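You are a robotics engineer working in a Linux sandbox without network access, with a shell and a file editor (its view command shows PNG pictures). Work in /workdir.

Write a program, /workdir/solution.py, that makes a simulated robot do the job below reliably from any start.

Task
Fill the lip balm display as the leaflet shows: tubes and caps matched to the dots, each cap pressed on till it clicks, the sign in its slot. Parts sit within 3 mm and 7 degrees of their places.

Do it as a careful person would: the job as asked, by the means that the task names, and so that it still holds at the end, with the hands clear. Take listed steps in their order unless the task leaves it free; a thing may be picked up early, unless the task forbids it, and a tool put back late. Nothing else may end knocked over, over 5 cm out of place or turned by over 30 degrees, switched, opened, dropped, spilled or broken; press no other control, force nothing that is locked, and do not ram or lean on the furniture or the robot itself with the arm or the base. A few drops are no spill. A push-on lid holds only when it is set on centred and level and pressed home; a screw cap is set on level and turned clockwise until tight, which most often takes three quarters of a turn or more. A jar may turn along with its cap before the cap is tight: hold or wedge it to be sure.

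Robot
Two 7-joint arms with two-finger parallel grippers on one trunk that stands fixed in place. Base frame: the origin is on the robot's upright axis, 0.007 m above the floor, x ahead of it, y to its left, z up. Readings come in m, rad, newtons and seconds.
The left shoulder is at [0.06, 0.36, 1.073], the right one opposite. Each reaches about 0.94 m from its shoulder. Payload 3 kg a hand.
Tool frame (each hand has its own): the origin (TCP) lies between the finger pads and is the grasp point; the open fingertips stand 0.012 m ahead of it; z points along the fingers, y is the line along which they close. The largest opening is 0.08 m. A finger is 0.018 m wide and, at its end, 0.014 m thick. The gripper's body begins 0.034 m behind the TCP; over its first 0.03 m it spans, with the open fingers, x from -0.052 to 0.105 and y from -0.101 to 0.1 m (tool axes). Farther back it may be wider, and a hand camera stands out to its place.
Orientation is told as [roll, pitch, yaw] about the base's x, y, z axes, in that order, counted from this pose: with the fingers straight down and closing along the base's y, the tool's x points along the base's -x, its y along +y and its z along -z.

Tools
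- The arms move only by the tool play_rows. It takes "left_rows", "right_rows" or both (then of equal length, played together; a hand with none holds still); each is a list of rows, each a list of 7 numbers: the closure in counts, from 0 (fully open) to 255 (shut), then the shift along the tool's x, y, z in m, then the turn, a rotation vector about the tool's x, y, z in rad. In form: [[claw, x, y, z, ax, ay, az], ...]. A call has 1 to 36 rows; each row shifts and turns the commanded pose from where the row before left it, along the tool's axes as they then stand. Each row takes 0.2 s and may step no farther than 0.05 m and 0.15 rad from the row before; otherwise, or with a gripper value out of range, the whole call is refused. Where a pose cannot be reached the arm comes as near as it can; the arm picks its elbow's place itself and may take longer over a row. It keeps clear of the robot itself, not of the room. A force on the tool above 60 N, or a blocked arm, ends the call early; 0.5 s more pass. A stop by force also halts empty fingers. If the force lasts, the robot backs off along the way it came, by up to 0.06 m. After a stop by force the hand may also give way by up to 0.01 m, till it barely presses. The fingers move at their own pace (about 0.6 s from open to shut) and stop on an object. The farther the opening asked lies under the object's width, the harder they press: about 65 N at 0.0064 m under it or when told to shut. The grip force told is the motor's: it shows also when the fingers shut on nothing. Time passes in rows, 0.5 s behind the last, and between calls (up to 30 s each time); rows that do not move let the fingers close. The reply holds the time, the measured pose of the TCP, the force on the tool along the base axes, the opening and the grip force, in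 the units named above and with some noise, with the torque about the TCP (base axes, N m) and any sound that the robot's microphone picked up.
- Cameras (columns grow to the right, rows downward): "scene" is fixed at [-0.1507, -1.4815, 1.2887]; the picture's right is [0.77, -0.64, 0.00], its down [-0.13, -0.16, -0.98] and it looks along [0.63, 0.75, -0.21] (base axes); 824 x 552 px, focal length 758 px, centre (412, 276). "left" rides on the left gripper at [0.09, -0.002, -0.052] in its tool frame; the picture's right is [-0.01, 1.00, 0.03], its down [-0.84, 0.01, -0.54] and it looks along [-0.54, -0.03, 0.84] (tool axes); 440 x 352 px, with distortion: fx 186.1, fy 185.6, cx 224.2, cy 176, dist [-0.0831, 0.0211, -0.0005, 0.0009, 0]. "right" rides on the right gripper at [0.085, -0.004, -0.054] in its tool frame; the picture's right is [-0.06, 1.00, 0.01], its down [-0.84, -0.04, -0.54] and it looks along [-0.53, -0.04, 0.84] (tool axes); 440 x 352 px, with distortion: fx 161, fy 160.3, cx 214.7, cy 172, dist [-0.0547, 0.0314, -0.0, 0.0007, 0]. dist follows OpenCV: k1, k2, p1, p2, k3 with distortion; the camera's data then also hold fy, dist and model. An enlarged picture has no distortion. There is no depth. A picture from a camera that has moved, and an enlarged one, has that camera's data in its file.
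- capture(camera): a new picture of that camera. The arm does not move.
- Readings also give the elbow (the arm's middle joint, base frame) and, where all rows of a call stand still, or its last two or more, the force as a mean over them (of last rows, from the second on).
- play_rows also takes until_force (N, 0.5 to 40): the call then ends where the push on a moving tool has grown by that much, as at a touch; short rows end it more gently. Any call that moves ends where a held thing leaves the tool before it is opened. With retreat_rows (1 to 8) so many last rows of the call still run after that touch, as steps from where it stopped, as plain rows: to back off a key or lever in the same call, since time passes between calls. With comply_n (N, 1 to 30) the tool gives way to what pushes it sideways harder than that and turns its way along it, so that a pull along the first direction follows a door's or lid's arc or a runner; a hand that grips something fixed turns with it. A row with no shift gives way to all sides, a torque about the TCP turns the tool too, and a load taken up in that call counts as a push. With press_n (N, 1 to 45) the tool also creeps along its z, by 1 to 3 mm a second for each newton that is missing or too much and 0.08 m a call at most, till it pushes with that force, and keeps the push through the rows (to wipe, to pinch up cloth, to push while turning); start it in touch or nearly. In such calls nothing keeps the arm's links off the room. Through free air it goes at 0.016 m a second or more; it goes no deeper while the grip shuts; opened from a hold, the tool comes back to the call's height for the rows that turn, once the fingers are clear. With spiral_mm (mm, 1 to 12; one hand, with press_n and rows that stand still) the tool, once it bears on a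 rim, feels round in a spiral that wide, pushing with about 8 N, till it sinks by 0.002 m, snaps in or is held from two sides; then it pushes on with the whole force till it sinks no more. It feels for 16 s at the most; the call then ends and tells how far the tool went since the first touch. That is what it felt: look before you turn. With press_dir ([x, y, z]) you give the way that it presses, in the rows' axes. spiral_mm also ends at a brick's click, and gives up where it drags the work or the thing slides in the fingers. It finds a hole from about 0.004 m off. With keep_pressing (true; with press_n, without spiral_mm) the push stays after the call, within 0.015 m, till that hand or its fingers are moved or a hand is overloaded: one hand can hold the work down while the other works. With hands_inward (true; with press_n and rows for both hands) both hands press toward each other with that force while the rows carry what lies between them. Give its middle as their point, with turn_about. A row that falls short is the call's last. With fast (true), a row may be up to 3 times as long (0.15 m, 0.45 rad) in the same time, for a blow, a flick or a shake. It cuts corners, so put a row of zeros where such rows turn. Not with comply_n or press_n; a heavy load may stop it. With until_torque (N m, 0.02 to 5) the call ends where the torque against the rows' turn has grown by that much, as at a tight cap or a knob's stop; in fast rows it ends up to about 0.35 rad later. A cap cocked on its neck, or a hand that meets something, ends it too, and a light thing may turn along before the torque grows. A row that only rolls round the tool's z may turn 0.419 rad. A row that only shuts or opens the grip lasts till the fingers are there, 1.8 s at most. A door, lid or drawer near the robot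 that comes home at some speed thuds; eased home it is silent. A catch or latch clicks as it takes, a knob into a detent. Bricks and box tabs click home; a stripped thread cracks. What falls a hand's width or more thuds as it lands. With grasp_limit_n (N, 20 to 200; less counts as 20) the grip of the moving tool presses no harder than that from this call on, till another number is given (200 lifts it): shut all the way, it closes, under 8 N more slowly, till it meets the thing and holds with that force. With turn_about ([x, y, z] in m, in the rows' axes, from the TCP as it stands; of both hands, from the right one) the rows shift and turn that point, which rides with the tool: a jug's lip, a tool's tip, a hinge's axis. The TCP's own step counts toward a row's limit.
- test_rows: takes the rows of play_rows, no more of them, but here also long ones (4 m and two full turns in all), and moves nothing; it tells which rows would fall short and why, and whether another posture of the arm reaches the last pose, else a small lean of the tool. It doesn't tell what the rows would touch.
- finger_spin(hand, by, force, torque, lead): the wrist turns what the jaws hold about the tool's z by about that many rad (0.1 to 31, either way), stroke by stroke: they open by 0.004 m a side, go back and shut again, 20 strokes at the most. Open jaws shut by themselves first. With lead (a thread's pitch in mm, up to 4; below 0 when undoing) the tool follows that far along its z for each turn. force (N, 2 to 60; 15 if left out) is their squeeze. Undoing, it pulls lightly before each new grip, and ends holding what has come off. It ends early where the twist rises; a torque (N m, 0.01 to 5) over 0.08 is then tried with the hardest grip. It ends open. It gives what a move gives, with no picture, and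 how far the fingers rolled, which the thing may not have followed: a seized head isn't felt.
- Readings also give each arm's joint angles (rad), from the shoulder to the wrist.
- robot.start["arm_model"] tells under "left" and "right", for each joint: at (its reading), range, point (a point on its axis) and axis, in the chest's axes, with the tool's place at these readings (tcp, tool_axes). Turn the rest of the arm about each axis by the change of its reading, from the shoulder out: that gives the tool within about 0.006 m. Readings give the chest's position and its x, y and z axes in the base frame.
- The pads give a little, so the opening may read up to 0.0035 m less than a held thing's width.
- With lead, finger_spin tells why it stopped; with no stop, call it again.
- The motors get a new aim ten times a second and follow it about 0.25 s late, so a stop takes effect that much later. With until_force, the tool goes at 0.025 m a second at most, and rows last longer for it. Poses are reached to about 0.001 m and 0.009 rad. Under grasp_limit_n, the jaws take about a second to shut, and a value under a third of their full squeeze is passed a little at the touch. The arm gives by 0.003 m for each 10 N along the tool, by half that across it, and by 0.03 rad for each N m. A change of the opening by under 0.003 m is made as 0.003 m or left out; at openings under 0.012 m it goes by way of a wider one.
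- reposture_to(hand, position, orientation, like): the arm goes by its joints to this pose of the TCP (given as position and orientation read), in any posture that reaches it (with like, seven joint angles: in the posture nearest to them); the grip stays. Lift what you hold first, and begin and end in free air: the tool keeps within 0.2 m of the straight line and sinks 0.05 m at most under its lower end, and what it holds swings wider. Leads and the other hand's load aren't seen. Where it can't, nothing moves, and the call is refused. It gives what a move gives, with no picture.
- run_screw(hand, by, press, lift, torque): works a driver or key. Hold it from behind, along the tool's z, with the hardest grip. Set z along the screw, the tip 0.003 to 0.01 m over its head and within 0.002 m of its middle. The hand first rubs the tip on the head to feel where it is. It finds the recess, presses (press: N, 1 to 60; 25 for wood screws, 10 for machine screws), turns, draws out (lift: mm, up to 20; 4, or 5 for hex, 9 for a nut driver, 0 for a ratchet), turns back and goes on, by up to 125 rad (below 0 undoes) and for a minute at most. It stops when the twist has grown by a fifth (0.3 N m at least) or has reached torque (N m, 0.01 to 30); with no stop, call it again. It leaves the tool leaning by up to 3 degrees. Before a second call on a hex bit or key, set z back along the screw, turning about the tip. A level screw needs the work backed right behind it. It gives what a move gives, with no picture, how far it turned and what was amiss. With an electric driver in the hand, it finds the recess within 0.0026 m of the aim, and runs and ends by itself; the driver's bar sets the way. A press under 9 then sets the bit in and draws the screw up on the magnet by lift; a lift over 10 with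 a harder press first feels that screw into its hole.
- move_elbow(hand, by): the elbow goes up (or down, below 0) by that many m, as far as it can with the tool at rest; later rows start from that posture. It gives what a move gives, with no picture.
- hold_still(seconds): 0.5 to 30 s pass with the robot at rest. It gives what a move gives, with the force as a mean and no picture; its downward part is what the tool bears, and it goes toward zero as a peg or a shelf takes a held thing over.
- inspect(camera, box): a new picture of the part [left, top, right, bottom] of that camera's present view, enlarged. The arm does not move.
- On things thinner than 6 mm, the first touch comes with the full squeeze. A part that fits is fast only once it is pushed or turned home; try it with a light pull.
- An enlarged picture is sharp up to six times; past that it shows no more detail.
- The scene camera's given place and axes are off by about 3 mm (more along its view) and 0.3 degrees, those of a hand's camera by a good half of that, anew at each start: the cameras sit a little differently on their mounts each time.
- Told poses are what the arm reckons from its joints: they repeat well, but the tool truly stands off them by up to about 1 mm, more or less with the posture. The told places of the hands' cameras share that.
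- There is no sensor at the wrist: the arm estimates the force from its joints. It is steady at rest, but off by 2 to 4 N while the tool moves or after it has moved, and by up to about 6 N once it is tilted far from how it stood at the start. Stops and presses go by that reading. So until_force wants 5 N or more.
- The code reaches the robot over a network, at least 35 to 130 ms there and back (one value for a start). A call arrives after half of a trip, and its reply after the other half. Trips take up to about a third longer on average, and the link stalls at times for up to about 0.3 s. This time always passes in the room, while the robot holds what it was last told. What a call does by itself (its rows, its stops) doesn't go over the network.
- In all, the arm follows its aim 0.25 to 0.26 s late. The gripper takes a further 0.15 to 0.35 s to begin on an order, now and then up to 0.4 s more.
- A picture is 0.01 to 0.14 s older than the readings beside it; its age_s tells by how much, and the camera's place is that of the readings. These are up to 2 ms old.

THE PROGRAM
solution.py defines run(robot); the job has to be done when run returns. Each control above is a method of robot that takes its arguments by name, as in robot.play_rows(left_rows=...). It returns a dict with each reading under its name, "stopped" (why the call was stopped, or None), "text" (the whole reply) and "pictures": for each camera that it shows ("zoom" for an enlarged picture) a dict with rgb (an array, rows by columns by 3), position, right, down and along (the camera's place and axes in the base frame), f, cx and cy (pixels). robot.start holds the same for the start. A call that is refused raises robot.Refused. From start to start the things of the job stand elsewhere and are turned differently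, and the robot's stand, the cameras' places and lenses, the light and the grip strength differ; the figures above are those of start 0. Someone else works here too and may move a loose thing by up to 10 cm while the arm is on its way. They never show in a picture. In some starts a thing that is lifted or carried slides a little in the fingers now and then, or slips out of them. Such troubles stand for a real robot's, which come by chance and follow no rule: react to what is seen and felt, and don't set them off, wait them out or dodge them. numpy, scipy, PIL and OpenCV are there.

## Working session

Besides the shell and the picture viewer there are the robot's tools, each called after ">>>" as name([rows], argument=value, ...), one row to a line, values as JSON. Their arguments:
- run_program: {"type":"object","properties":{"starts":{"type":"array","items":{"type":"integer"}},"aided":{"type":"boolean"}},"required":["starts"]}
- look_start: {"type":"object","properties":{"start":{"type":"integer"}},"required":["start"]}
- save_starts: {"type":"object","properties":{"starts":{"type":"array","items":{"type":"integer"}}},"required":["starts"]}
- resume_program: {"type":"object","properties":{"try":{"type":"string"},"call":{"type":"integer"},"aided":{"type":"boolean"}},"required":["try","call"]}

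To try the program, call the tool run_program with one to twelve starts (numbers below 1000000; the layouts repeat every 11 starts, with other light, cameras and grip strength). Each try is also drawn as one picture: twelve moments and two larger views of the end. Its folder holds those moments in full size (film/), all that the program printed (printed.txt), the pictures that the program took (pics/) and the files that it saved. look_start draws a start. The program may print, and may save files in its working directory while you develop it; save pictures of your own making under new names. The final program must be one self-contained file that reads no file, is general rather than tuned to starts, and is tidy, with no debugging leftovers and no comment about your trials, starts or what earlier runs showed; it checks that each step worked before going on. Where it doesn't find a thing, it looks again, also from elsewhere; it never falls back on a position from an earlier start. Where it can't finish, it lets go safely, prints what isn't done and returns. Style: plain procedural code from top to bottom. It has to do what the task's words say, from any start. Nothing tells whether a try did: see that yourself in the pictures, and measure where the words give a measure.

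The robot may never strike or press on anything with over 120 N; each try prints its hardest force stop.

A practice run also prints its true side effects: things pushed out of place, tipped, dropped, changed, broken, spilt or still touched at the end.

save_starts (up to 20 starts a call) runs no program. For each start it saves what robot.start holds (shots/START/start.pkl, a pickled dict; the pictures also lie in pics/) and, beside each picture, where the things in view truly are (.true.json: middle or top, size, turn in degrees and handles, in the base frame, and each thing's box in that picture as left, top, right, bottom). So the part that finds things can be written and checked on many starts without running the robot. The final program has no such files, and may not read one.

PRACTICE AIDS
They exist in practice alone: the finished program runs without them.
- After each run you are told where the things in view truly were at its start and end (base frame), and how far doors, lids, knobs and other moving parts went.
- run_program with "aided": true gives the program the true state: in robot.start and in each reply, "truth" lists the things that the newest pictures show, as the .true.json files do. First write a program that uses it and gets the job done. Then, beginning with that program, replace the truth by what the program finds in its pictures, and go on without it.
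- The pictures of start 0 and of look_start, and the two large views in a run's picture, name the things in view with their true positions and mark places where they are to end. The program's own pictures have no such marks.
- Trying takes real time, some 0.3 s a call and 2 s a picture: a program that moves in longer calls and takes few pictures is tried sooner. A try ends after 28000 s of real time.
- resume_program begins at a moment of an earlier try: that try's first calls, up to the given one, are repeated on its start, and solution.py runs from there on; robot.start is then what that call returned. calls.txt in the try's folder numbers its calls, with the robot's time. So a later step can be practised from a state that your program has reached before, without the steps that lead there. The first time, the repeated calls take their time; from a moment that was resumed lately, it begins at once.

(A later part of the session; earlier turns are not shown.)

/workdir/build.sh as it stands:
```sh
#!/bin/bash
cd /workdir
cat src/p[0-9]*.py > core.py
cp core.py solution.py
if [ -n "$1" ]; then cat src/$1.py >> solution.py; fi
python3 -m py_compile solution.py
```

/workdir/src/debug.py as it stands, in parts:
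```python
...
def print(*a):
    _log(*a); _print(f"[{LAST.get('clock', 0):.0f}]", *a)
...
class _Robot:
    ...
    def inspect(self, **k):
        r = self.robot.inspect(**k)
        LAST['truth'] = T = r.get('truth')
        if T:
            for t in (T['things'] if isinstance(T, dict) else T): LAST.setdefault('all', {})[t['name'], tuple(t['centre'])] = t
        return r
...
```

>>> run_program(starts=[102,103,104,105,106,107,108,109,110,111,112])

```text
start 102: the program ran to its end; ended at 692 s after 426 calls; force stops 0; side effects: none; picture: runs/056_start102/film.png
truly, at the start (base frame, m): lip balm display stand middle [0.766, 0.146, 0.768], turned -104.0 degrees; open lip balm tube middle [0.812, 0.296, 0.77], turned -9.0 degrees; open lip balm tube middle [0.797, 0.347, 0.77], turned -14.0 degrees; open lip balm tube middle [0.758, 0.278, 0.77], turned -57.0 degrees; open lip balm tube middle [0.796, 0.375, 0.77], turned 63.0 degrees; open lip balm tube middle [0.716, 0.385, 0.77], turned -31.0 degrees; open lip balm tube middle [0.73, 0.328, 0.77], turned 132.0 degrees; open lip balm tube middle [0.793, 0.423, 0.77], turned -102.0 degrees; header sign middle [0.866, -0.101, 0.781], turned 105.0 degrees; lip balm cap middle [0.749, -0.086, 0.75], turned -110.0 degrees; lip balm cap middle [0.838, -0.078, 0.75], turned 151.0 degrees; lip balm cap middle [0.827, -0.112, 0.75], turned -169.0 degrees; lip balm cap middle [0.825, -0.033, 0.75], turned -74.0 degrees; lip balm cap middle [0.755, -0.155, 0.75], turned 165.0 degrees; lip balm cap middle [0.83, -0.15, 0.75], turned 38.0 degrees; lip balm cap middle [0.742, -0.056, 0.75], turned 103.0 degrees
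truly, at the end (base frame, m): lip balm display stand middle [0.766, 0.146, 0.768], turned -104.0 degrees; open lip balm tube middle [0.79, 0.203, 0.795], turned 0.0 degrees; open lip balm tube middle [0.78, 0.163, 0.795], turned 6.0 degrees; open lip balm tube middle [0.771, 0.123, 0.795], turned -67.0 degrees; open lip balm tube middle [0.761, 0.084, 0.795], turned 43.0 degrees; open lip balm tube middle [0.746, 0.193, 0.781], turned -1.0 degrees; open lip balm tube middle [0.737, 0.153, 0.781], turned -168.0 degrees; open lip balm tube middle [0.727, 0.113, 0.781], turned -53.0 degrees; header sign middle [0.811, 0.134, 0.819], turned 76.0 degrees; lip balm cap middle [0.79, 0.203, 0.821], turned -110.0 degrees; lip balm cap middle [0.78, 0.163, 0.821], turned 176.0 degrees; lip balm cap middle [0.771, 0.123, 0.821], turned -169.0 degrees; lip balm cap middle [0.761, 0.084, 0.821], turned -63.0 degrees; lip balm cap middle [0.746, 0.193, 0.807], turned -136.0 degrees; lip balm cap middle [0.737, 0.153, 0.807], turned 8.0 degrees; lip balm cap middle [0.727, 0.113, 0.807], turned 154.0 degrees
Trouble: there is no room for the hand at the yellow cap
The display is filled.

start 103: the program ran to its end; ended at 620 s after 422 calls; force stops 0; side effects: none; picture: runs/056_start103/film.png
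truly, at the start (base frame, m): lip balm display stand middle [0.789, -0.059, 0.768], turned -88.0 degrees; open lip balm tube middle [0.775, 0.138, 0.77], turned 13.0 degrees; open lip balm tube middle [0.836, 0.194, 0.77], turned -87.0 degrees; open lip balm tube middle [0.835, 0.128, 0.77], turned 104.0 degrees; open lip balm tube middle [0.791, 0.224, 0.77], turned 121.0 degrees; open lip balm tube middle [0.826, 0.099, 0.77], turned -141.0 degrees; open lip balm tube middle [0.846, 0.243, 0.77], turned 126.0 degrees; open lip balm tube middle [0.747, 0.11, 0.77], turned 33.0 degrees; header sign middle [0.851, -0.303, 0.781], turned 84.0 degrees; lip balm cap middle [0.784, -0.276, 0.75], turned 54.0 degrees; lip balm cap middle [0.774, -0.344, 0.75], turned -77.0 degrees; lip balm cap middle [0.73, -0.301, 0.75], turned -96.0 degrees; lip balm cap middle [0.737, -0.222, 0.75], turned -64.0 degrees; lip balm cap middle [0.724, -0.357, 0.75], turned 82.0 degrees; lip balm cap middle [0.783, -0.385, 0.75], turned 115.0 degrees; lip balm cap middle [0.807, -0.226, 0.75], turned 74.0 degrees
truly, at the end (base frame, m): lip balm display stand middle [0.792, -0.061, 0.768], turned -87.0 degrees; open lip balm tube middle [0.799, 0.001, 0.795], turned -16.0 degrees; open lip balm tube middle [0.801, -0.039, 0.795], turned -148.0 degrees; open lip balm tube middle [0.803, -0.08, 0.795], turned 144.0 degrees; open lip balm tube middle [0.805, -0.121, 0.795], turned 142.0 degrees; open lip balm tube middle [0.759, -0.021, 0.781], turned -90.0 degrees; open lip balm tube middle [0.761, -0.062, 0.781], turned 116.0 degrees; open lip balm tube middle [0.763, -0.103, 0.781], turned 43.0 degrees; header sign middle [0.834, -0.058, 0.819], turned 93.0 degrees; lip balm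 cap middle [0.799, 0.001, 0.821], turned 85.0 degrees; lip balm cap middle [0.801, -0.039, 0.821], turned 2.0 degrees; lip balm cap middle [0.803, -0.08, 0.821], turned -96.0 degrees; lip balm cap middle [0.805, -0.121, 0.821], turned -63.0 degrees; lip balm cap middle [0.759, -0.021, 0.807], turned 33.0 degrees; lip balm cap middle [0.761, -0.062, 0.807], turned 116.0 degrees; lip balm cap middle [0.763, -0.103, 0.807], turned 107.0 degrees
The display is filled.

start 104: the program ran to its end; ended at 657 s after 427 calls; force stops 0; side effects: none; picture: runs/056_start104/film.png
truly, at the start (base frame, m): lip balm display stand middle [0.806, 0.038, 0.778], turned -108.0 degrees; open lip balm tube middle [0.803, 0.223, 0.781], turned 99.0 degrees; open lip balm tube middle [0.753, 0.185, 0.781], turned -32.0 degrees; open lip balm tube middle [0.806, 0.336, 0.781], turned 117.0 degrees; open lip balm tube middle [0.824, 0.18, 0.781], turned 97.0 degrees; open lip balm tube middle [0.745, 0.255, 0.781], turned 178.0 degrees; open lip balm tube middle [0.826, 0.277, 0.781], turned -143.0 degrees; open lip balm tube middle [0.766, 0.303, 0.781], turned -157.0 degrees; header sign middle [0.865, -0.219, 0.792], turned 90.0 degrees; lip balm cap middle [0.793, -0.163, 0.76], turned -117.0 degrees; lip balm cap middle [0.821, -0.142, 0.76], turned 30.0 degrees; lip balm cap middle [0.801, -0.25, 0.76], turned -165.0 degrees; lip balm cap middle [0.746, -0.151, 0.76], turned -77.0 degrees; lip balm cap middle [0.727, -0.203, 0.76], turned -132.0 degrees; lip balm cap middle [0.82, -0.297, 0.76], turned 11.0 degrees; lip balm cap middle [0.756, -0.264, 0.76], turned -61.0 degrees
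truly, at the end (base frame, m): lip balm display stand middle [0.808, 0.038, 0.778], turned -108.0 degrees; open lip balm tube middle [0.837, 0.094, 0.806], turned 99.0 degrees; open lip balm tube middle [0.824, 0.055, 0.806], turned -121.0 degrees; open lip balm tube middle [0.811, 0.016, 0.806], turned 99.0 degrees; open lip balm tube middle [0.798, -0.023, 0.806], turned 47.0 degrees; open lip balm tube middle [0.791, 0.087, 0.792], turned -141.0 degrees; open lip balm tube middle [0.778, 0.048, 0.792], turned -83.0 degrees; open lip balm tube middle [0.765, 0.009, 0.792], turned -97.0 degrees; header sign middle [0.852, 0.024, 0.83], turned 72.0 degrees; lip balm cap middle [0.837, 0.094, 0.832], turned -16.0 degrees; lip balm cap middle [0.824, 0.055, 0.832], turned 121.0 degrees; lip balm cap middle [0.811, 0.016, 0.832], turned -156.0 degrees; lip balm cap middle [0.798, -0.023, 0.832], turned -102.0 degrees; lip balm cap middle [0.791, 0.087, 0.818], turned -172.0 degrees; lip balm cap middle [0.778, 0.048, 0.818], turned -38.0 degrees; lip balm cap middle [0.765, 0.009, 0.818], turned -90.0 degrees
The display is filled.

start 105: the program ran to its end; ended at 737 s after 456 calls; force stops 0; side effects: none; picture: runs/056_start105/film.png
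truly, at the start (base frame, m): lip balm display stand middle [0.785, 0.104, 0.767], turned -103.0 degrees; open lip balm tube middle [0.808, 0.308, 0.77], turned -42.0 degrees; open lip balm tube middle [0.805, 0.412, 0.77], turned 148.0 degrees; open lip balm tube middle [0.729, 0.369, 0.77], turned 146.0 degrees; open lip balm tube middle [0.801, 0.278, 0.77], turned -171.0 degrees; open lip balm tube middle [0.73, 0.318, 0.77], turned -125.0 degrees; open lip balm tube middle [0.734, 0.42, 0.77], turned -43.0 degrees; open lip balm tube middle [0.775, 0.385, 0.77], turned 174.0 degrees; header sign middle [0.887, -0.112, 0.781], turned 93.0 degrees; lip balm cap middle [0.825, -0.069, 0.748], turned -64.0 degrees; lip balm cap middle [0.753, -0.18, 0.748], turned -54.0 degrees; lip balm cap middle [0.779, -0.103, 0.748], turned 154.0 degrees; lip balm cap middle [0.803, -0.04, 0.748], turned 104.0 degrees; lip balm cap middle [0.751, -0.061, 0.748], turned 144.0 degrees; lip balm cap middle [0.812, -0.178, 0.748], turned -101.0 degrees; lip balm cap middle [0.806, -0.125, 0.748], turned -167.0 degrees
truly, at the end (base frame, m): lip balm display stand middle [0.788, 0.105, 0.767], turned -103.0 degrees; open lip balm tube middle [0.812, 0.164, 0.796], turned 18.0 degrees; open lip balm tube middle [0.802, 0.124, 0.796], turned 79.0 degrees; open lip balm tube middle [0.793, 0.082, 0.796], turned 96.0 degrees; open lip balm tube middle [0.784, 0.041, 0.796], turned 170.0 degrees; open lip balm tube middle [0.766, 0.153, 0.781], turned 96.0 degrees; open lip balm tube middle [0.756, 0.112, 0.781], turned 7.0 degrees; open lip balm tube middle [0.747, 0.071, 0.781], turned -125.0 degrees; header sign middle [0.833, 0.094, 0.821], turned 77.0 degrees; lip balm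 cap middle [0.812, 0.164, 0.823], turned 48.0 degrees; lip balm cap middle [0.802, 0.124, 0.823], turned 56.0 degrees; lip balm cap middle [0.793, 0.082, 0.823], turned -155.0 degrees; lip balm cap middle [0.784, 0.041, 0.823], turned 126.0 degrees; lip balm cap middle [0.766, 0.153, 0.808], turned 125.0 degrees; lip balm cap middle [0.756, 0.112, 0.808], turned -131.0 degrees; lip balm cap middle [0.747, 0.071, 0.808], turned 173.0 degrees
The display is filled.

start 106: the program ran to its end; ended at 643 s after 429 calls; force stops 0; side effects: none; picture: runs/056_start106/film.png
truly, at the start (base frame, m): lip balm display stand middle [0.779, -0.002, 0.771], turned -77.0 degrees; open lip balm tube middle [0.77, 0.301, 0.773], turned 19.0 degrees; open lip balm tube middle [0.832, 0.223, 0.773], turned 135.0 degrees; open lip balm tube middle [0.816, 0.263, 0.773], turned -124.0 degrees; open lip balm tube middle [0.769, 0.25, 0.773], turned -51.0 degrees; open lip balm tube middle [0.763, 0.222, 0.773], turned 151.0 degrees; open lip balm tube middle [0.83, 0.172, 0.773], turned 88.0 degrees; open lip balm tube middle [0.817, 0.306, 0.773], turned 150.0 degrees; header sign middle [0.881, -0.231, 0.785], turned 88.0 degrees; lip balm cap middle [0.725, -0.225, 0.752], turned -6.0 degrees; lip balm cap middle [0.723, -0.276, 0.752], turned -68.0 degrees; lip balm cap middle [0.75, -0.15, 0.752], turned -78.0 degrees; lip balm cap middle [0.796, -0.292, 0.752], turned 21.0 degrees; lip balm cap middle [0.813, -0.269, 0.752], turned 102.0 degrees; lip balm cap middle [0.806, -0.15, 0.752], turned -61.0 degrees; lip balm cap middle [0.8, -0.19, 0.752], turned -128.0 degrees
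truly, at the end (base frame, m): lip balm display stand middle [0.779, -0.002, 0.771], turned -77.0 degrees; open lip balm tube middle [0.774, 0.063, 0.8], turned 51.0 degrees; open lip balm tube middle [0.784, 0.021, 0.8], turned 154.0 degrees; open lip balm tube middle [0.794, -0.02, 0.8], turned -65.0 degrees; open lip balm tube middle [0.803, -0.063, 0.8], turned -12.0 degrees; open lip balm tube middle [0.737, 0.033, 0.785], turned 41.0 degrees; open lip balm tube middle [0.747, -0.009, 0.785], turned 78.0 degrees; open lip balm tube middle [0.757, -0.052, 0.785], turned 109.0 degrees; header sign middle [0.825, 0.008, 0.825], turned 103.0 degrees; lip balm cap middle [0.774, 0.063, 0.827], turned 44.0 degrees; lip balm cap middle [0.784, 0.021, 0.827], turned -57.0 degrees; lip balm cap middle [0.794, -0.02, 0.827], turned -88.0 degrees; lip balm cap middle [0.803, -0.063, 0.827], turned 34.0 degrees; lip balm cap middle [0.737, 0.033, 0.812], turned 73.0 degrees; lip balm cap middle [0.747, -0.009, 0.812], turned -126.0 degrees; lip balm cap middle [0.757, -0.052, 0.812], turned -123.0 degrees
Trouble: the red cap is not under the hand
The display is filled.

start 107: the program ran to its end; ended at 671 s after 442 calls; force stops 0; side effects: none; picture: runs/056_start107/film.png
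truly, at the start (base frame, m): lip balm display stand middle [0.806, 0.076, 0.766], turned -69.0 degrees; open lip balm tube middle [0.74, 0.222, 0.769], turned -2.0 degrees; open lip balm tube middle [0.805, 0.33, 0.769], turned -77.0 degrees; open lip balm tube middle [0.769, 0.251, 0.769], turned 163.0 degrees; open lip balm tube middle [0.813, 0.268, 0.769], turned 147.0 degrees; open lip balm tube middle [0.8, 0.209, 0.769], turned 143.0 degrees; open lip balm tube middle [0.82, 0.298, 0.769], turned -81.0 degrees; open lip balm tube middle [0.778, 0.302, 0.769], turned -102.0 degrees; header sign middle [0.904, -0.166, 0.78], turned 93.0 degrees; lip balm cap middle [0.761, -0.209, 0.748], turned 176.0 degrees; lip balm cap middle [0.819, -0.113, 0.748], turned 91.0 degrees; lip balm cap middle [0.837, -0.269, 0.748], turned 179.0 degrees; lip balm cap middle [0.802, -0.195, 0.748], turned -119.0 degrees; lip balm cap middle [0.75, -0.17, 0.748], turned -117.0 degrees; lip balm cap middle [0.823, -0.169, 0.748], turned -154.0 degrees; lip balm cap middle [0.754, -0.133, 0.748], turned 101.0 degrees
truly, at the end (base frame, m): lip balm display stand middle [0.806, 0.076, 0.766], turned -69.0 degrees; open lip balm tube middle [0.793, 0.136, 0.794], turned 100.0 degrees; open lip balm tube middle [0.808, 0.098, 0.794], turned -7.0 degrees; open lip balm tube middle [0.822, 0.06, 0.794], turned -109.0 degrees; open lip balm tube middle [0.837, 0.022, 0.794], turned -153.0 degrees; open lip balm tube middle [0.762, 0.104, 0.78], turned 45.0 degrees; open lip balm tube middle [0.777, 0.065, 0.78], turned -61.0 degrees; open lip balm tube middle [0.791, 0.028, 0.78], turned -162.0 degrees; header sign middle [0.847, 0.091, 0.818], turned 111.0 degrees; lip balm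 cap middle [0.793, 0.136, 0.819], turned -115.0 degrees; lip balm cap middle [0.808, 0.098, 0.819], turned -159.0 degrees; lip balm cap middle [0.822, 0.06, 0.819], turned -131.0 degrees; lip balm cap middle [0.837, 0.022, 0.819], turned -149.0 degrees; lip balm cap middle [0.762, 0.104, 0.806], turned -157.0 degrees; lip balm cap middle [0.777, 0.065, 0.806], turned -134.0 degrees; lip balm cap middle [0.791, 0.028, 0.806], turned 102.0 degrees
The display is filled.

start 108: the program ran to its end; ended at 644 s after 404 calls; force stops 0; side effects: none; picture: runs/056_start108/film.png
truly, at the start (base frame, m): lip balm display stand middle [0.779, -0.052, 0.782], turned -107.0 degrees; open lip balm tube middle [0.823, 0.117, 0.785], turned 73.0 degrees; open lip balm tube middle [0.763, 0.122, 0.785], turned 154.0 degrees; open lip balm tube middle [0.835, 0.266, 0.785], turned 154.0 degrees; open lip balm tube middle [0.813, 0.24, 0.785], turned -121.0 degrees; open lip balm tube middle [0.767, 0.267, 0.785], turned 63.0 degrees; open lip balm tube middle [0.767, 0.196, 0.785], turned -86.0 degrees; open lip balm tube middle [0.839, 0.15, 0.785], turned -178.0 degrees; header sign middle [0.838, -0.284, 0.796], turned 80.0 degrees; lip balm cap middle [0.707, -0.257, 0.763], turned -56.0 degrees; lip balm cap middle [0.796, -0.34, 0.763], turned -27.0 degrees; lip balm cap middle [0.727, -0.3, 0.763], turned -110.0 degrees; lip balm cap middle [0.777, -0.196, 0.763], turned -134.0 degrees; lip balm cap middle [0.798, -0.259, 0.763], turned 153.0 degrees; lip balm cap middle [0.766, -0.301, 0.763], turned 96.0 degrees; lip balm cap middle [0.722, -0.204, 0.763], turned -75.0 degrees
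truly, at the end (base frame, m): lip balm display stand middle [0.779, -0.052, 0.782], turned -107.0 degrees; open lip balm tube middle [0.807, 0.006, 0.811], turned 13.0 degrees; open lip balm tube middle [0.795, -0.034, 0.811], turned 155.0 degrees; open lip balm tube middle [0.783, -0.075, 0.811], turned 124.0 degrees; open lip balm tube middle [0.771, -0.115, 0.811], turned -140.0 degrees; open lip balm tube middle [0.76, -0.002, 0.796], turned 93.0 degrees; open lip balm tube middle [0.748, -0.042, 0.796], turned -16.0 degrees; open lip balm tube middle [0.736, -0.083, 0.796], turned -128.0 degrees; header sign middle [0.823, -0.066, 0.836], turned 73.0 degrees; lip balm cap middle [0.807, 0.006, 0.837], turned -96.0 degrees; lip balm cap middle [0.795, -0.034, 0.837], turned 20.0 degrees; lip balm cap middle [0.783, -0.075, 0.837], turned -80.0 degrees; lip balm cap middle [0.771, -0.115, 0.837], turned -16.0 degrees; lip balm cap middle [0.76, -0.002, 0.823], turned 150.0 degrees; lip balm cap middle [0.748, -0.042, 0.823], turned 86.0 degrees; lip balm cap middle [0.736, -0.083, 0.823], turned -113.0 degrees
The display is filled.

start 109: the program ran to its end; ended at 557 s after 381 calls; force stops 0; side effects: none; picture: runs/056_start109/film.png
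truly, at the start (base frame, m): lip balm display stand middle [0.777, 0.019, 0.777], turned -93.0 degrees; open lip balm tube middle [0.769, 0.311, 0.779], turned -154.0 degrees; open lip balm tube middle [0.834, 0.335, 0.779], turned 172.0 degrees; open lip balm tube middle [0.822, 0.212, 0.779], turned 94.0 degrees; open lip balm tube middle [0.747, 0.257, 0.779], turned -43.0 degrees; open lip balm tube middle [0.744, 0.222, 0.779], turned -17.0 degrees; open lip balm tube middle [0.831, 0.26, 0.779], turned -1.0 degrees; open lip balm tube middle [0.806, 0.181, 0.779], turned -158.0 degrees; header sign middle [0.897, -0.224, 0.791], turned 91.0 degrees; lip balm cap middle [0.802, -0.211, 0.757], turned 132.0 degrees; lip balm cap middle [0.738, -0.256, 0.757], turned -71.0 degrees; lip balm cap middle [0.802, -0.267, 0.757], turned 45.0 degrees; lip balm cap middle [0.733, -0.165, 0.757], turned 13.0 degrees; lip balm cap middle [0.808, -0.296, 0.757], turned 85.0 degrees; lip balm cap middle [0.801, -0.166, 0.757], turned -36.0 degrees; lip balm cap middle [0.747, -0.214, 0.757], turned -36.0 degrees
truly, at the end (base frame, m): lip balm display stand middle [0.777, 0.019, 0.777], turned -93.0 degrees; open lip balm tube middle [0.791, 0.085, 0.806], turned -124.0 degrees; open lip balm tube middle [0.788, 0.041, 0.806], turned 173.0 degrees; open lip balm tube middle [0.786, -0.004, 0.806], turned 134.0 degrees; open lip balm tube middle [0.784, -0.046, 0.806], turned -33.0 degrees; open lip balm tube middle [0.746, 0.064, 0.791], turned -137.0 degrees; open lip balm tube middle [0.743, 0.021, 0.791], turned 69.0 degrees; open lip balm tube middle [0.742, -0.023, 0.791], turned 162.0 degrees; header sign middle [0.825, 0.017, 0.832], turned 87.0 degrees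; lip balm cap middle [0.791, 0.085, 0.834], turned 121.0 degrees; lip balm cap middle [0.788, 0.041, 0.834], turned -59.0 degrees; lip balm cap middle [0.786, -0.004, 0.834], turned 136.0 degrees; lip balm cap middle [0.784, -0.046, 0.834], turned 2.0 degrees; lip balm cap middle [0.746, 0.064, 0.819], turned 65.0 degrees; lip balm cap middle [0.743, 0.021, 0.819], turned -47.0 degrees; lip balm cap middle [0.742, -0.023, 0.819], turned -65.0 degrees
The display is filled.

start 110: the program ran to its end; ended at 581 s after 413 calls; force stops 0; side effects: none; picture: runs/056_start110/film.png
truly, at the start (base frame, m): lip balm display stand middle [0.767, -0.03, 0.771], turned -112.0 degrees; open lip balm tube middle [0.774, 0.243, 0.773], turned -137.0 degrees; open lip balm tube middle [0.762, 0.142, 0.773], turned -21.0 degrees; open lip balm tube middle [0.752, 0.208, 0.773], turned -92.0 degrees; open lip balm tube middle [0.822, 0.182, 0.773], turned -41.0 degrees; open lip balm tube middle [0.851, 0.2, 0.773], turned 37.0 degrees; open lip balm tube middle [0.821, 0.139, 0.773], turned 179.0 degrees; open lip balm tube middle [0.846, 0.29, 0.773], turned -151.0 degrees; header sign middle [0.831, -0.288, 0.785], turned 85.0 degrees; lip balm cap middle [0.778, -0.325, 0.752], turned -119.0 degrees; lip balm cap middle [0.763, -0.206, 0.752], turned -35.0 degrees; lip balm cap middle [0.713, -0.217, 0.752], turned 14.0 degrees; lip balm cap middle [0.74, -0.354, 0.752], turned -17.0 degrees; lip balm cap middle [0.777, -0.242, 0.752], turned 148.0 degrees; lip balm cap middle [0.698, -0.308, 0.752], turned -150.0 degrees; lip balm cap middle [0.693, -0.27, 0.752], turned -51.0 degrees
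truly, at the end (base frame, m): lip balm display stand middle [0.767, -0.029, 0.771], turned -112.0 degrees; open lip balm tube middle [0.8, 0.026, 0.8], turned -87.0 degrees; open lip balm tube middle [0.784, -0.013, 0.8], turned -31.0 degrees; open lip balm tube middle [0.768, -0.053, 0.8], turned -103.0 degrees; open lip balm tube middle [0.751, -0.092, 0.8], turned -161.0 degrees; open lip balm tube middle [0.753, 0.023, 0.785], turned 27.0 degrees; open lip balm tube middle [0.736, -0.017, 0.785], turned -121.0 degrees; open lip balm tube middle [0.72, -0.056, 0.785], turned -101.0 degrees; header sign middle [0.811, -0.046, 0.825], turned 68.0 degrees; lip balm cap middle [0.8, 0.026, 0.827], turned -119.0 degrees; lip balm cap middle [0.784, -0.013, 0.827], turned -115.0 degrees; lip balm cap middle [0.768, -0.053, 0.827], turned 24.0 degrees; lip balm cap middle [0.751, -0.092, 0.827], turned 2.0 degrees; lip balm cap middle [0.753, 0.023, 0.812], turned 95.0 degrees; lip balm cap middle [0.736, -0.017, 0.812], turned 160.0 degrees; lip balm cap middle [0.72, -0.056, 0.812], turned -91.0 degrees
Trouble: the blue cap is not under the hand
The display is filled.

start 111: the program ran to its end; ended at 741 s after 477 calls; force stops 0; side effects: none; picture: runs/056_start111/film.png
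truly, at the start (base frame, m): lip balm display stand middle [0.787, -0.039, 0.786], turned -98.0 degrees; open lip balm tube middle [0.794, 0.172, 0.789], turned 98.0 degrees; open lip balm tube middle [0.839, 0.158, 0.789], turned -33.0 degrees; open lip balm tube middle [0.757, 0.129, 0.789], turned 79.0 degrees; open lip balm tube middle [0.818, 0.133, 0.789], turned 124.0 degrees; open lip balm tube middle [0.829, 0.277, 0.789], turned -45.0 degrees; open lip balm tube middle [0.846, 0.187, 0.789], turned 54.0 degrees; open lip balm tube middle [0.782, 0.236, 0.789], turned -155.0 degrees; header sign middle [0.872, -0.28, 0.8], turned 86.0 degrees; lip balm cap middle [0.733, -0.292, 0.768], turned -12.0 degrees; lip balm cap middle [0.793, -0.263, 0.768], turned 147.0 degrees; lip balm cap middle [0.815, -0.284, 0.768], turned -39.0 degrees; lip balm cap middle [0.801, -0.331, 0.768], turned -44.0 degrees; lip balm cap middle [0.812, -0.215, 0.768], turned 47.0 degrees; lip balm cap middle [0.741, -0.205, 0.768], turned -52.0 degrees; lip balm cap middle [0.751, -0.338, 0.768], turned 105.0 degrees
truly, at the end (base frame, m): lip balm display stand middle [0.789, -0.04, 0.786], turned -98.0 degrees; open lip balm tube middle [0.808, 0.021, 0.814], turned 128.0 degrees; open lip balm tube middle [0.802, -0.02, 0.814], turned -143.0 degrees; open lip balm tube middle [0.796, -0.062, 0.814], turned 99.0 degrees; open lip balm tube middle [0.79, -0.103, 0.814], turned 94.0 degrees; open lip balm tube middle [0.764, 0.006, 0.8], turned -4.0 degrees; open lip balm tube middle [0.758, -0.036, 0.8], turned 134.0 degrees; open lip balm tube middle [0.752, -0.077, 0.8], turned 126.0 degrees; header sign middle [0.834, -0.047, 0.839], turned 82.0 degrees; lip balm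 cap middle [0.808, 0.021, 0.84], turned -32.0 degrees; lip balm cap middle [0.802, -0.02, 0.84], turned -142.0 degrees; lip balm cap middle [0.796, -0.062, 0.84], turned 51.0 degrees; lip balm cap middle [0.79, -0.103, 0.84], turned -24.0 degrees; lip balm cap middle [0.764, 0.006, 0.826], turned 77.0 degrees; lip balm cap middle [0.758, -0.036, 0.826], turned -82.0 degrees; lip balm cap middle [0.752, -0.077, 0.826], turned 86.0 degrees
Trouble: the sign sticks in its holder
Trouble: the sign sticks in its holder
The display is filled.

start 112: the program ran to its end; ended at 650 s after 438 calls; force stops 0; side effects: none; picture: runs/056_start112/film.png
truly, at the start (base frame, m): lip balm display stand middle [0.781, -0.065, 0.779], turned -86.0 degrees; open lip balm tube middle [0.83, 0.206, 0.781], turned 36.0 degrees; open lip balm tube middle [0.777, 0.201, 0.781], turned 22.0 degrees; open lip balm tube middle [0.752, 0.128, 0.781], turned -92.0 degrees; open lip balm tube middle [0.762, 0.245, 0.781], turned 90.0 degrees; open lip balm tube middle [0.836, 0.166, 0.781], turned -56.0 degrees; open lip balm tube middle [0.872, 0.232, 0.781], turned 47.0 degrees; open lip balm tube middle [0.841, 0.095, 0.781], turned 68.0 degrees; header sign middle [0.871, -0.317, 0.793], turned 85.0 degrees; lip balm cap middle [0.804, -0.244, 0.759], turned -143.0 degrees; lip balm cap middle [0.784, -0.379, 0.759], turned 60.0 degrees; lip balm cap middle [0.734, -0.29, 0.759], turned 77.0 degrees; lip balm cap middle [0.79, -0.289, 0.759], turned 2.0 degrees; lip balm cap middle [0.762, -0.337, 0.759], turned 62.0 degrees; lip balm cap middle [0.76, -0.252, 0.759], turned 116.0 degrees; lip balm cap middle [0.814, -0.33, 0.759], turned -159.0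 degrees
truly, at the end (base frame, m): lip balm display stand middle [0.782, -0.065, 0.779], turned -86.0 degrees; open lip balm tube middle [0.788, 0.001, 0.808], turned -44.0 degrees; open lip balm tube middle [0.791, -0.042, 0.808], turned 31.0 degrees; open lip balm tube middle [0.794, -0.087, 0.808], turned -92.0 degrees; open lip balm tube middle [0.796, -0.13, 0.808], turned 40.0 degrees; open lip balm tube middle [0.745, -0.024, 0.793], turned -16.0 degrees; open lip balm tube middle [0.748, -0.067, 0.793], turned 37.0 degrees; open lip balm tube middle [0.751, -0.111, 0.793], turned 148.0 degrees; header sign middle [0.831, -0.063, 0.834], turned 94.0 degrees; lip balm cap middle [0.788, 0.001, 0.836], turned 136.0 degrees; lip balm cap middle [0.791, -0.042, 0.836], turned 113.0 degrees; lip balm cap middle [0.794, -0.087, 0.836], turned 116.0 degrees; lip balm cap middle [0.796, -0.13, 0.836], turned 62.0 degrees; lip balm cap middle [0.745, -0.024, 0.821], turned 31.0 degrees; lip balm cap middle [0.748, -0.067, 0.821], turned 106.0 degrees; lip balm cap middle [0.751, -0.111, 0.821], turned -139.0 degrees
Trouble: the red cap is not under the hand
The display is filled.
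```

```bash
cd /workdir; cat lastpics.py troublepics.py; python3 lastpics.py 056; python3 troublepics.py 056; ls runs/056_start111 runs/056_start111/film; tail -5 runs/056_start111/calls.txt | cut -c1-400
```

```text
import sys,glob,cv2,numpy as np
run=sys.argv[1]
ims=[]
for d in sorted(glob.glob(f'runs/{run}_start*'),key=lambda s:int(s.split('start')[1])):
    p=sorted(glob.glob(d+'/pics/*zoom*.png'),key=lambda s:int(s.split('/')[-1].split('_')[0]))[-1]
    im=cv2.resize(cv2.imread(p),(440,352)); cv2.putText(im,d.split('_')[1],(5,20),0,0.7,(0,0,255),2); ims.append(im)
while len(ims)%4: ims.append(np.zeros_like(ims[0]))
cv2.imwrite(f'v/last_{run}.png',np.vstack([np.hstack(ims[i:i+4]) for i in range(0,len(ims),4)]))
import sys,glob,cv2,numpy as np
run=sys.argv[1]
ims=[]
for d in sorted(glob.glob(f'runs/{run}_start*'),key=lambda s:int(s.split('start')[1])):
    calls=[l.split() for l in open(d+'/calls.txt')]
    pics=sorted(glob.glob(d+'/pics/*zoom*.png'),key=lambda s:int(s.split('/')[-1].split('_')[0]))
    ins=[i for i,c in enumerate(calls) if c[3]=='inspect']
    assert len(ins)==len(pics),(len(ins),len(pics))
    S=set(ins)
    triple=[any(all(j+k in S for k in range(3)) for j in (i-2,i-1,i)) for i in ins]
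    for n in range(15,len(ins)):
        if triple[n] and not triple[n-1]:
            for m in (n-2,n-1):
                im=cv2.resize(cv2.imread(pics[m]),(330,264)); cv2.putText(im,f"{d.split('start')[1]} #{m} c{ins[m]+1} {calls[ins[m]][1]}s",(5,20),0,0.6,(0,0,255),2); ims.append(im)
            print(d,n-1,pics[n-1],calls[ins[n-1]])
while len(ims)%6: ims.append(np.zeros_like(ims[0]))
cv2.imwrite(f'v/trouble_{run}.png',np.vstack([np.hstack(ims[i:i+6]) for i in range(0,len(ims),6)]))
runs/056_start102 46 runs/056_start102/pics/184_zoom.png ['154', '228.9', 's', 'inspect']
runs/056_start106 35 runs/056_start106/pics/126_zoom.png ['104', '152.2', 's', 'inspect']
runs/056_start110 74 runs/056_start110/pics/312_zoom.png ['274', '389.2', 's', 'inspect']
runs/056_start111 92 runs/056_start111/pics/422_zoom.png ['376', '568.1', 's', 'inspect']
runs/056_start111 106 runs/056_start111/pics/459_zoom.png ['411', '634.0', 's', 'inspect']
runs/056_start112 39 runs/056_start112/pics/147_zoom.png ['121', '178.6', 's', 'inspect']
runs/056_start111:
calls.txt
film
film.png
pics
printed.txt
solution.py

runs/056_start111/film:
00_0s.png
01_37s.png
02_63s.png
03_100s.png
04_131s.png
05_189s.png
06_235s.png
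07_327s.png
08_403s.png
09_566s.png
10_667s.png
11_741s.png
473 731.6 s play_rows
474 731.7 s inspect
475 735.2 s play_rows
476 739.6 s play_rows
477 740.8 s play_rows
```

View /workdir/v/last_056.png

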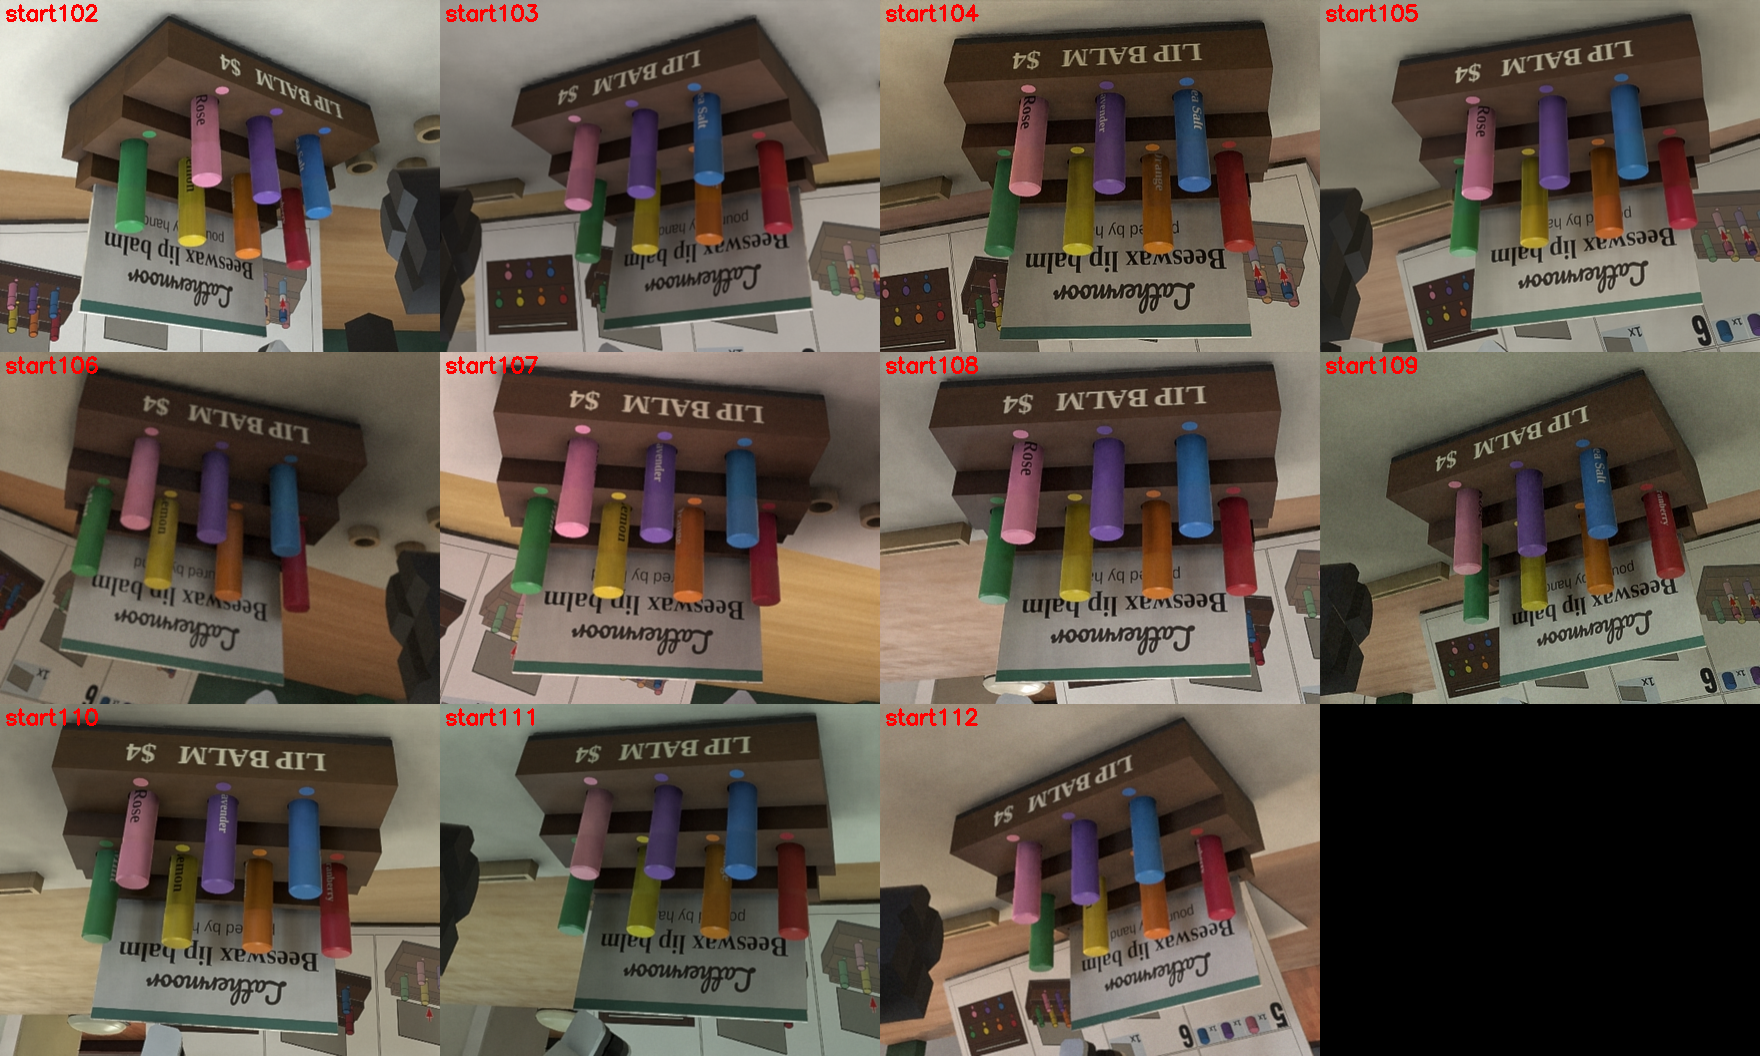

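View /workdir/v/trouble_056.png

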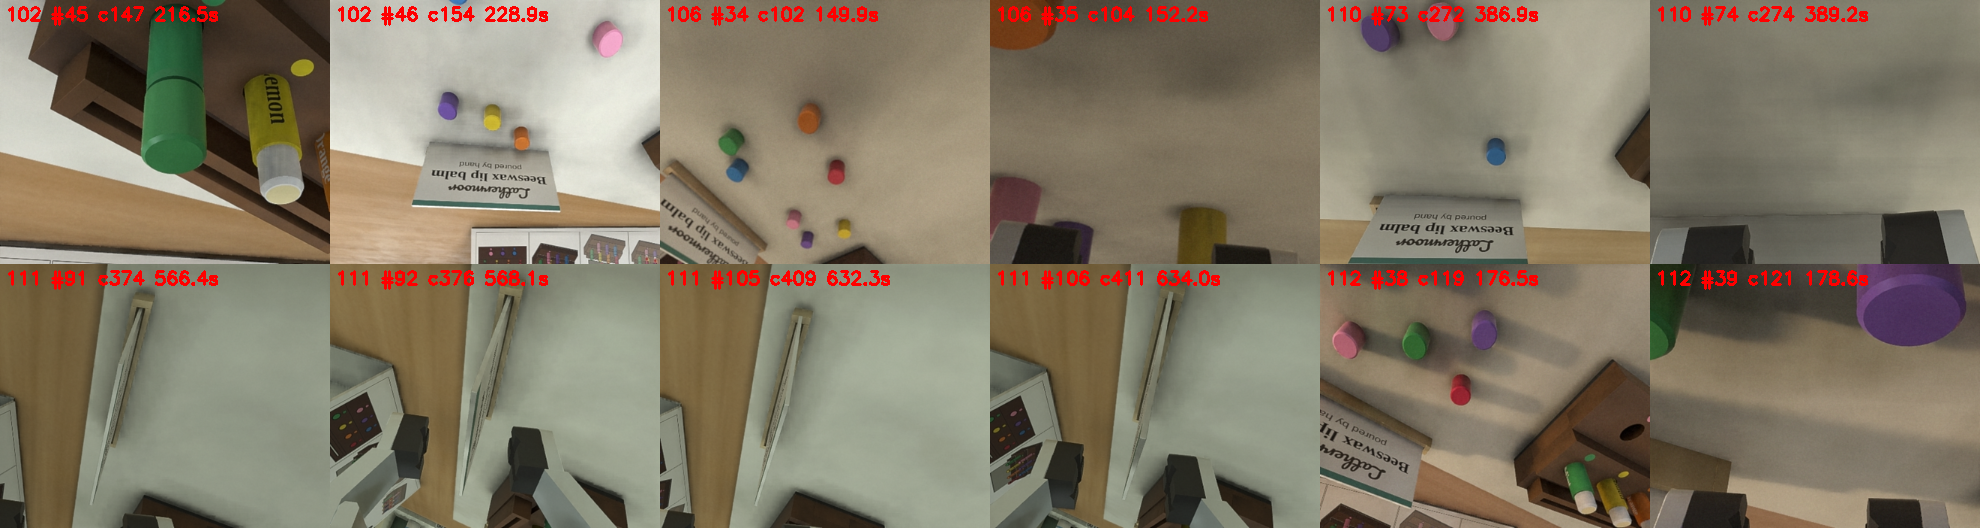

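View /workdir/runs/056_start111/film.png

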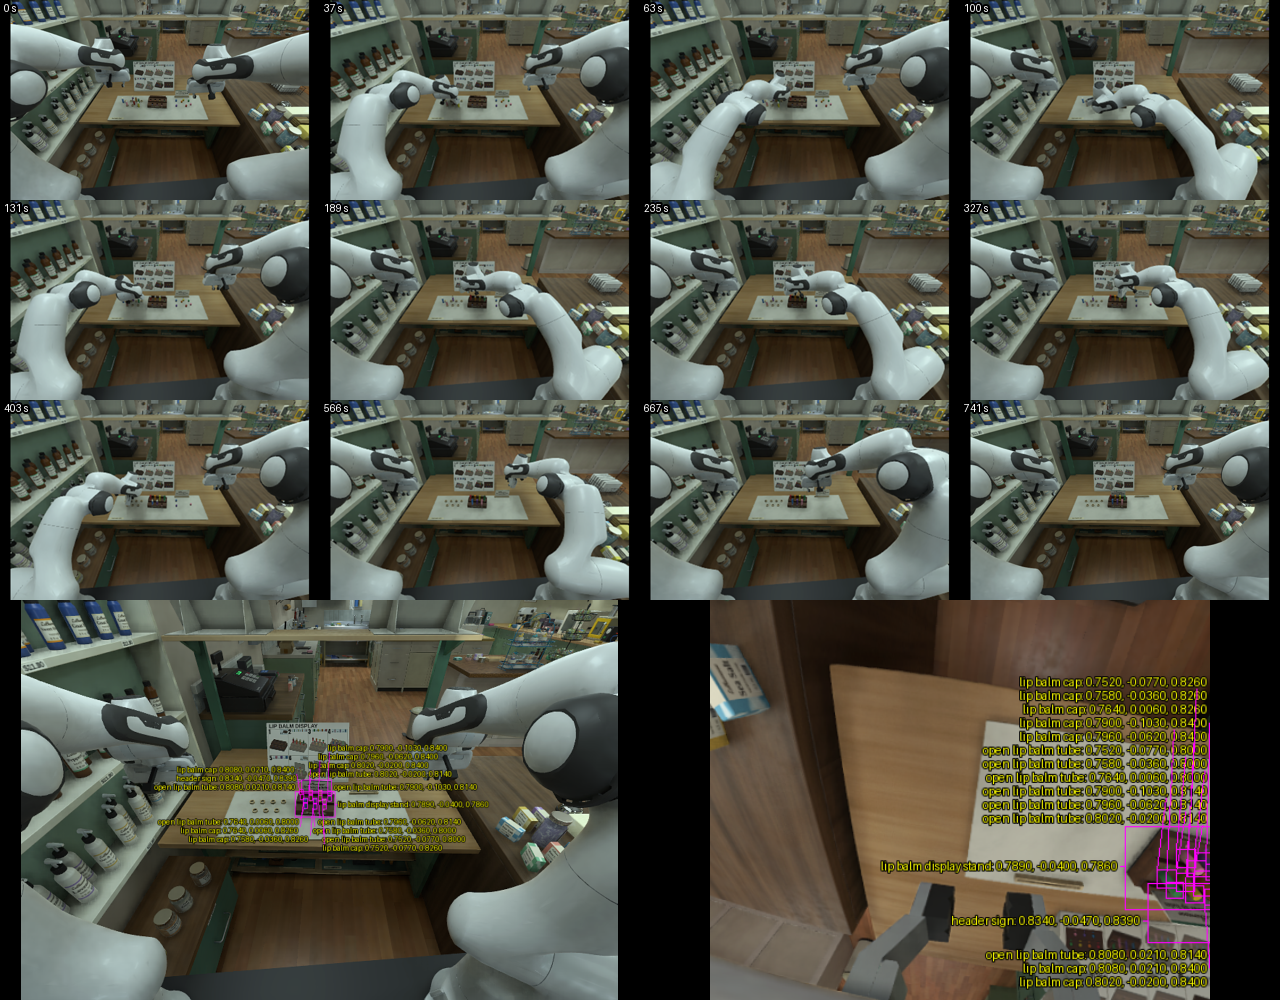

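```bash
cd /workdir && sed -n 368,392p runs/056_start111/calls.txt | tr '\n' ';'; echo; sed -n 405,452p runs/056_start111/calls.txt | tr '\n' ';'; echo; grep -h "pick_sign #" runs/0[45]*/log.txt | cut -c1-100 | sort | awk '{print $4}' | sort | uniq -c; ./build.sh debug && cat src/fresh.txt >> solution.py && python3 -m py_compile solution.py
```

```text
368 557.1 s play_rows;369 558.3 s play_rows;370 559.5 s play_rows;371 560.7 s play_rows;372 562.9 s play_rows;373 566.3 s play_rows;374 566.4 s inspect;375 568.0 s play_rows;376 568.1 s inspect;377 569.1 s play_rows;378 571.1 s play_rows;379 573.1 s play_rows;380 574.3 s play_rows;381 575.5 s play_rows;382 576.7 s play_rows;383 578.9 s play_rows;384 581.9 s play_rows;385 585.6 s play_rows;386 588.8 s play_rows;387 590.5 s play_rows;388 592.9 s play_rows;389 597.4 s play_rows;390 598.6 s play_rows;391 602.4 s play_rows;392 602.5 s inspect;
405 612.0 s inspect;406 612.2 s inspect;407 625.2 s play_rows;408 632.2 s play_rows;409 632.3 s inspect;410 633.9 s play_rows;411 634.0 s inspect;412 635.0 s play_rows;413 637.0 s play_rows;414 638.6 s play_rows;415 639.8 s play_rows;416 641.0 s play_rows;417 642.2 s play_rows;418 644.6 s play_rows;419 647.6 s play_rows;420 650.6 s play_rows;421 653.8 s play_rows;422 655.5 s play_rows;423 657.5 s play_rows;424 662.1 s play_rows;425 663.3 s play_rows;426 666.7 s play_rows;427 666.8 s inspect;428 666.9 s inspect;429 667.0 s inspect;430 670.2 s play_rows;431 670.3 s inspect;432 670.4 s inspect;433 670.5 s inspect;434 672.9 s play_rows;435 673.2 s inspect;436 673.3 s inspect;437 673.4 s inspect;438 675.8 s play_rows;439 675.9 s inspect;440 676.0 s inspect;441 676.1 s inspect;442 688.0 s play_rows;443 694.6 s play_rows;444 694.8 s inspect;445 696.6 s play_rows;446 696.6 s inspect;447 697.7 s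 play_rows;448 699.7 s play_rows;449 701.3 s play_rows;450 702.5 s play_rows;451 703.6 s play_rows;452 704.8 s play_rows;
      1 [(0.0019,
      7 [(0.0022,
      7 [(0.0023,
      5 [(0.0024,
      7 [(0.0025,
      1 [(0.0026,
      1 [(0.003,
```

```bash
cd /workdir && cp solution.py dbg_fresh.py && cat > solution.py <<'EOF'
import numpy as np
def show(tag, r):
    print(tag, r['clock'], r['right_position'], r['right_orientation'], 'F', r['right_ft_force'], 'T', r['right_ft_torque'], 'w', r['right_width'], 'g', r['right_gripper_force'])
def run(robot):
    show('start', robot.start)
    robot.capture(camera='right')
    robot.inspect(camera='right', box=[140, 120, 300, 300])
    show('still', robot.play_rows(right_rows=[[255,0,0,0,0,0,0]]*4))
    show('limit200', robot.play_rows(right_rows=[[255,0,0,0,0,0,0]]*4, grasp_limit_n=200))
    robot.inspect(camera='right', box=[140, 120, 300, 300])
    show('limit22', robot.play_rows(right_rows=[[255,0,0,0,0,0,0]]*4, grasp_limit_n=22))
    show('still', robot.play_rows(right_rows=[[255,0,0,0,0,0,0]]*4))
    robot.inspect(camera='right', box=[140, 120, 300, 300])
EOF
```

```text
(no output)
```

>>> resume_program(try="056_start111", call=383, aided=true)

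```text
start 111: the program ran to its end; ended at 585 s after 8 calls; force stops 0; side effects: wj balm header is still touched; picture: runs/057_start111/film.png
truly, at the start (base frame, m): lip balm display stand middle [0.787, -0.039, 0.786], turned -98.0 degrees; open lip balm tube middle [0.794, 0.172, 0.789], turned 98.0 degrees; open lip balm tube middle [0.839, 0.158, 0.789], turned -33.0 degrees; open lip balm tube middle [0.757, 0.129, 0.789], turned 79.0 degrees; open lip balm tube middle [0.818, 0.133, 0.789], turned 124.0 degrees; open lip balm tube middle [0.829, 0.277, 0.789], turned -45.0 degrees; open lip balm tube middle [0.846, 0.187, 0.789], turned 54.0 degrees; open lip balm tube middle [0.782, 0.236, 0.789], turned -155.0 degrees; header sign middle [0.872, -0.28, 0.8], turned 86.0 degrees; lip balm cap middle [0.733, -0.292, 0.768], turned -12.0 degrees; lip balm cap middle [0.793, -0.263, 0.768], turned 147.0 degrees; lip balm cap middle [0.815, -0.284, 0.768], turned -39.0 degrees; lip balm cap middle [0.801, -0.331, 0.768], turned -44.0 degrees; lip balm cap middle [0.812, -0.215, 0.768], turned 47.0 degrees; lip balm cap middle [0.741, -0.205, 0.768], turned -52.0 degrees; lip balm cap middle [0.751, -0.338, 0.768], turned 105.0 degrees
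truly, at the end (base frame, m): lip balm display stand middle [0.788, -0.039, 0.786], turned -98.0 degrees; open lip balm tube middle [0.806, 0.022, 0.814], turned 128.0 degrees; open lip balm tube middle [0.801, -0.019, 0.814], turned -143.0 degrees; open lip balm tube middle [0.795, -0.06, 0.814], turned 99.0 degrees; open lip balm tube middle [0.789, -0.101, 0.814], turned 94.0 degrees; open lip balm tube middle [0.762, 0.007, 0.8], turned -5.0 degrees; open lip balm tube middle [0.756, -0.034, 0.8], turned 134.0 degrees; open lip balm tube middle [0.75, -0.075, 0.8], turned 126.0 degrees; header sign middle [0.869, -0.281, 0.813], turned 87.0 degrees; lip balm cap middle [0.806, 0.022, 0.84], turned -32.0 degrees; lip balm cap middle [0.801, -0.019, 0.84], turned -142.0 degrees; lip balm cap middle [0.795, -0.06, 0.84], turned 51.0 degrees; lip balm cap middle [0.789, -0.101, 0.84], turned -24.0 degrees; lip balm cap middle [0.762, 0.007, 0.826], turned 77.0 degrees; lip balm cap middle [0.756, -0.034, 0.826], turned -83.0 degrees; lip balm cap middle [0.75, -0.075, 0.826], turned 86.0 degrees
start 578.9 [0.864, -0.328, 0.846] [-0.232, -0.169, 1.543] F [-4.7, 2.0, -1.5] T [-0.2, 0.44, 0.32] w 0.0038 g 22.1
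still 580.5 [0.8642, -0.3282, 0.8465] [-0.234, -0.168, 1.548] F [-5.0, 2.9, -0.1] T [-0.36, 0.43, 0.16] w 0.0038 g 20.9
limit200 582.1 [0.8626, -0.3281, 0.8463] [-0.216, -0.166, 1.552] F [-9.4, 2.2, 0.9] T [-0.16, 0.81, 0.41] w 0.003 g 49.0
limit22 583.7 [0.8643, -0.3279, 0.8467] [-0.227, -0.166, 1.552] F [-6.3, 1.4, 0.7] T [-0.08, 0.36, 0.15] w 0.0038 g 23.0
still 585.1 [0.8643, -0.3279, 0.8467] [-0.227, -0.164, 1.552] F [-6.0, 1.5, 0.8] T [-0.1, 0.36, 0.14] w 0.0038 g 23.3
```

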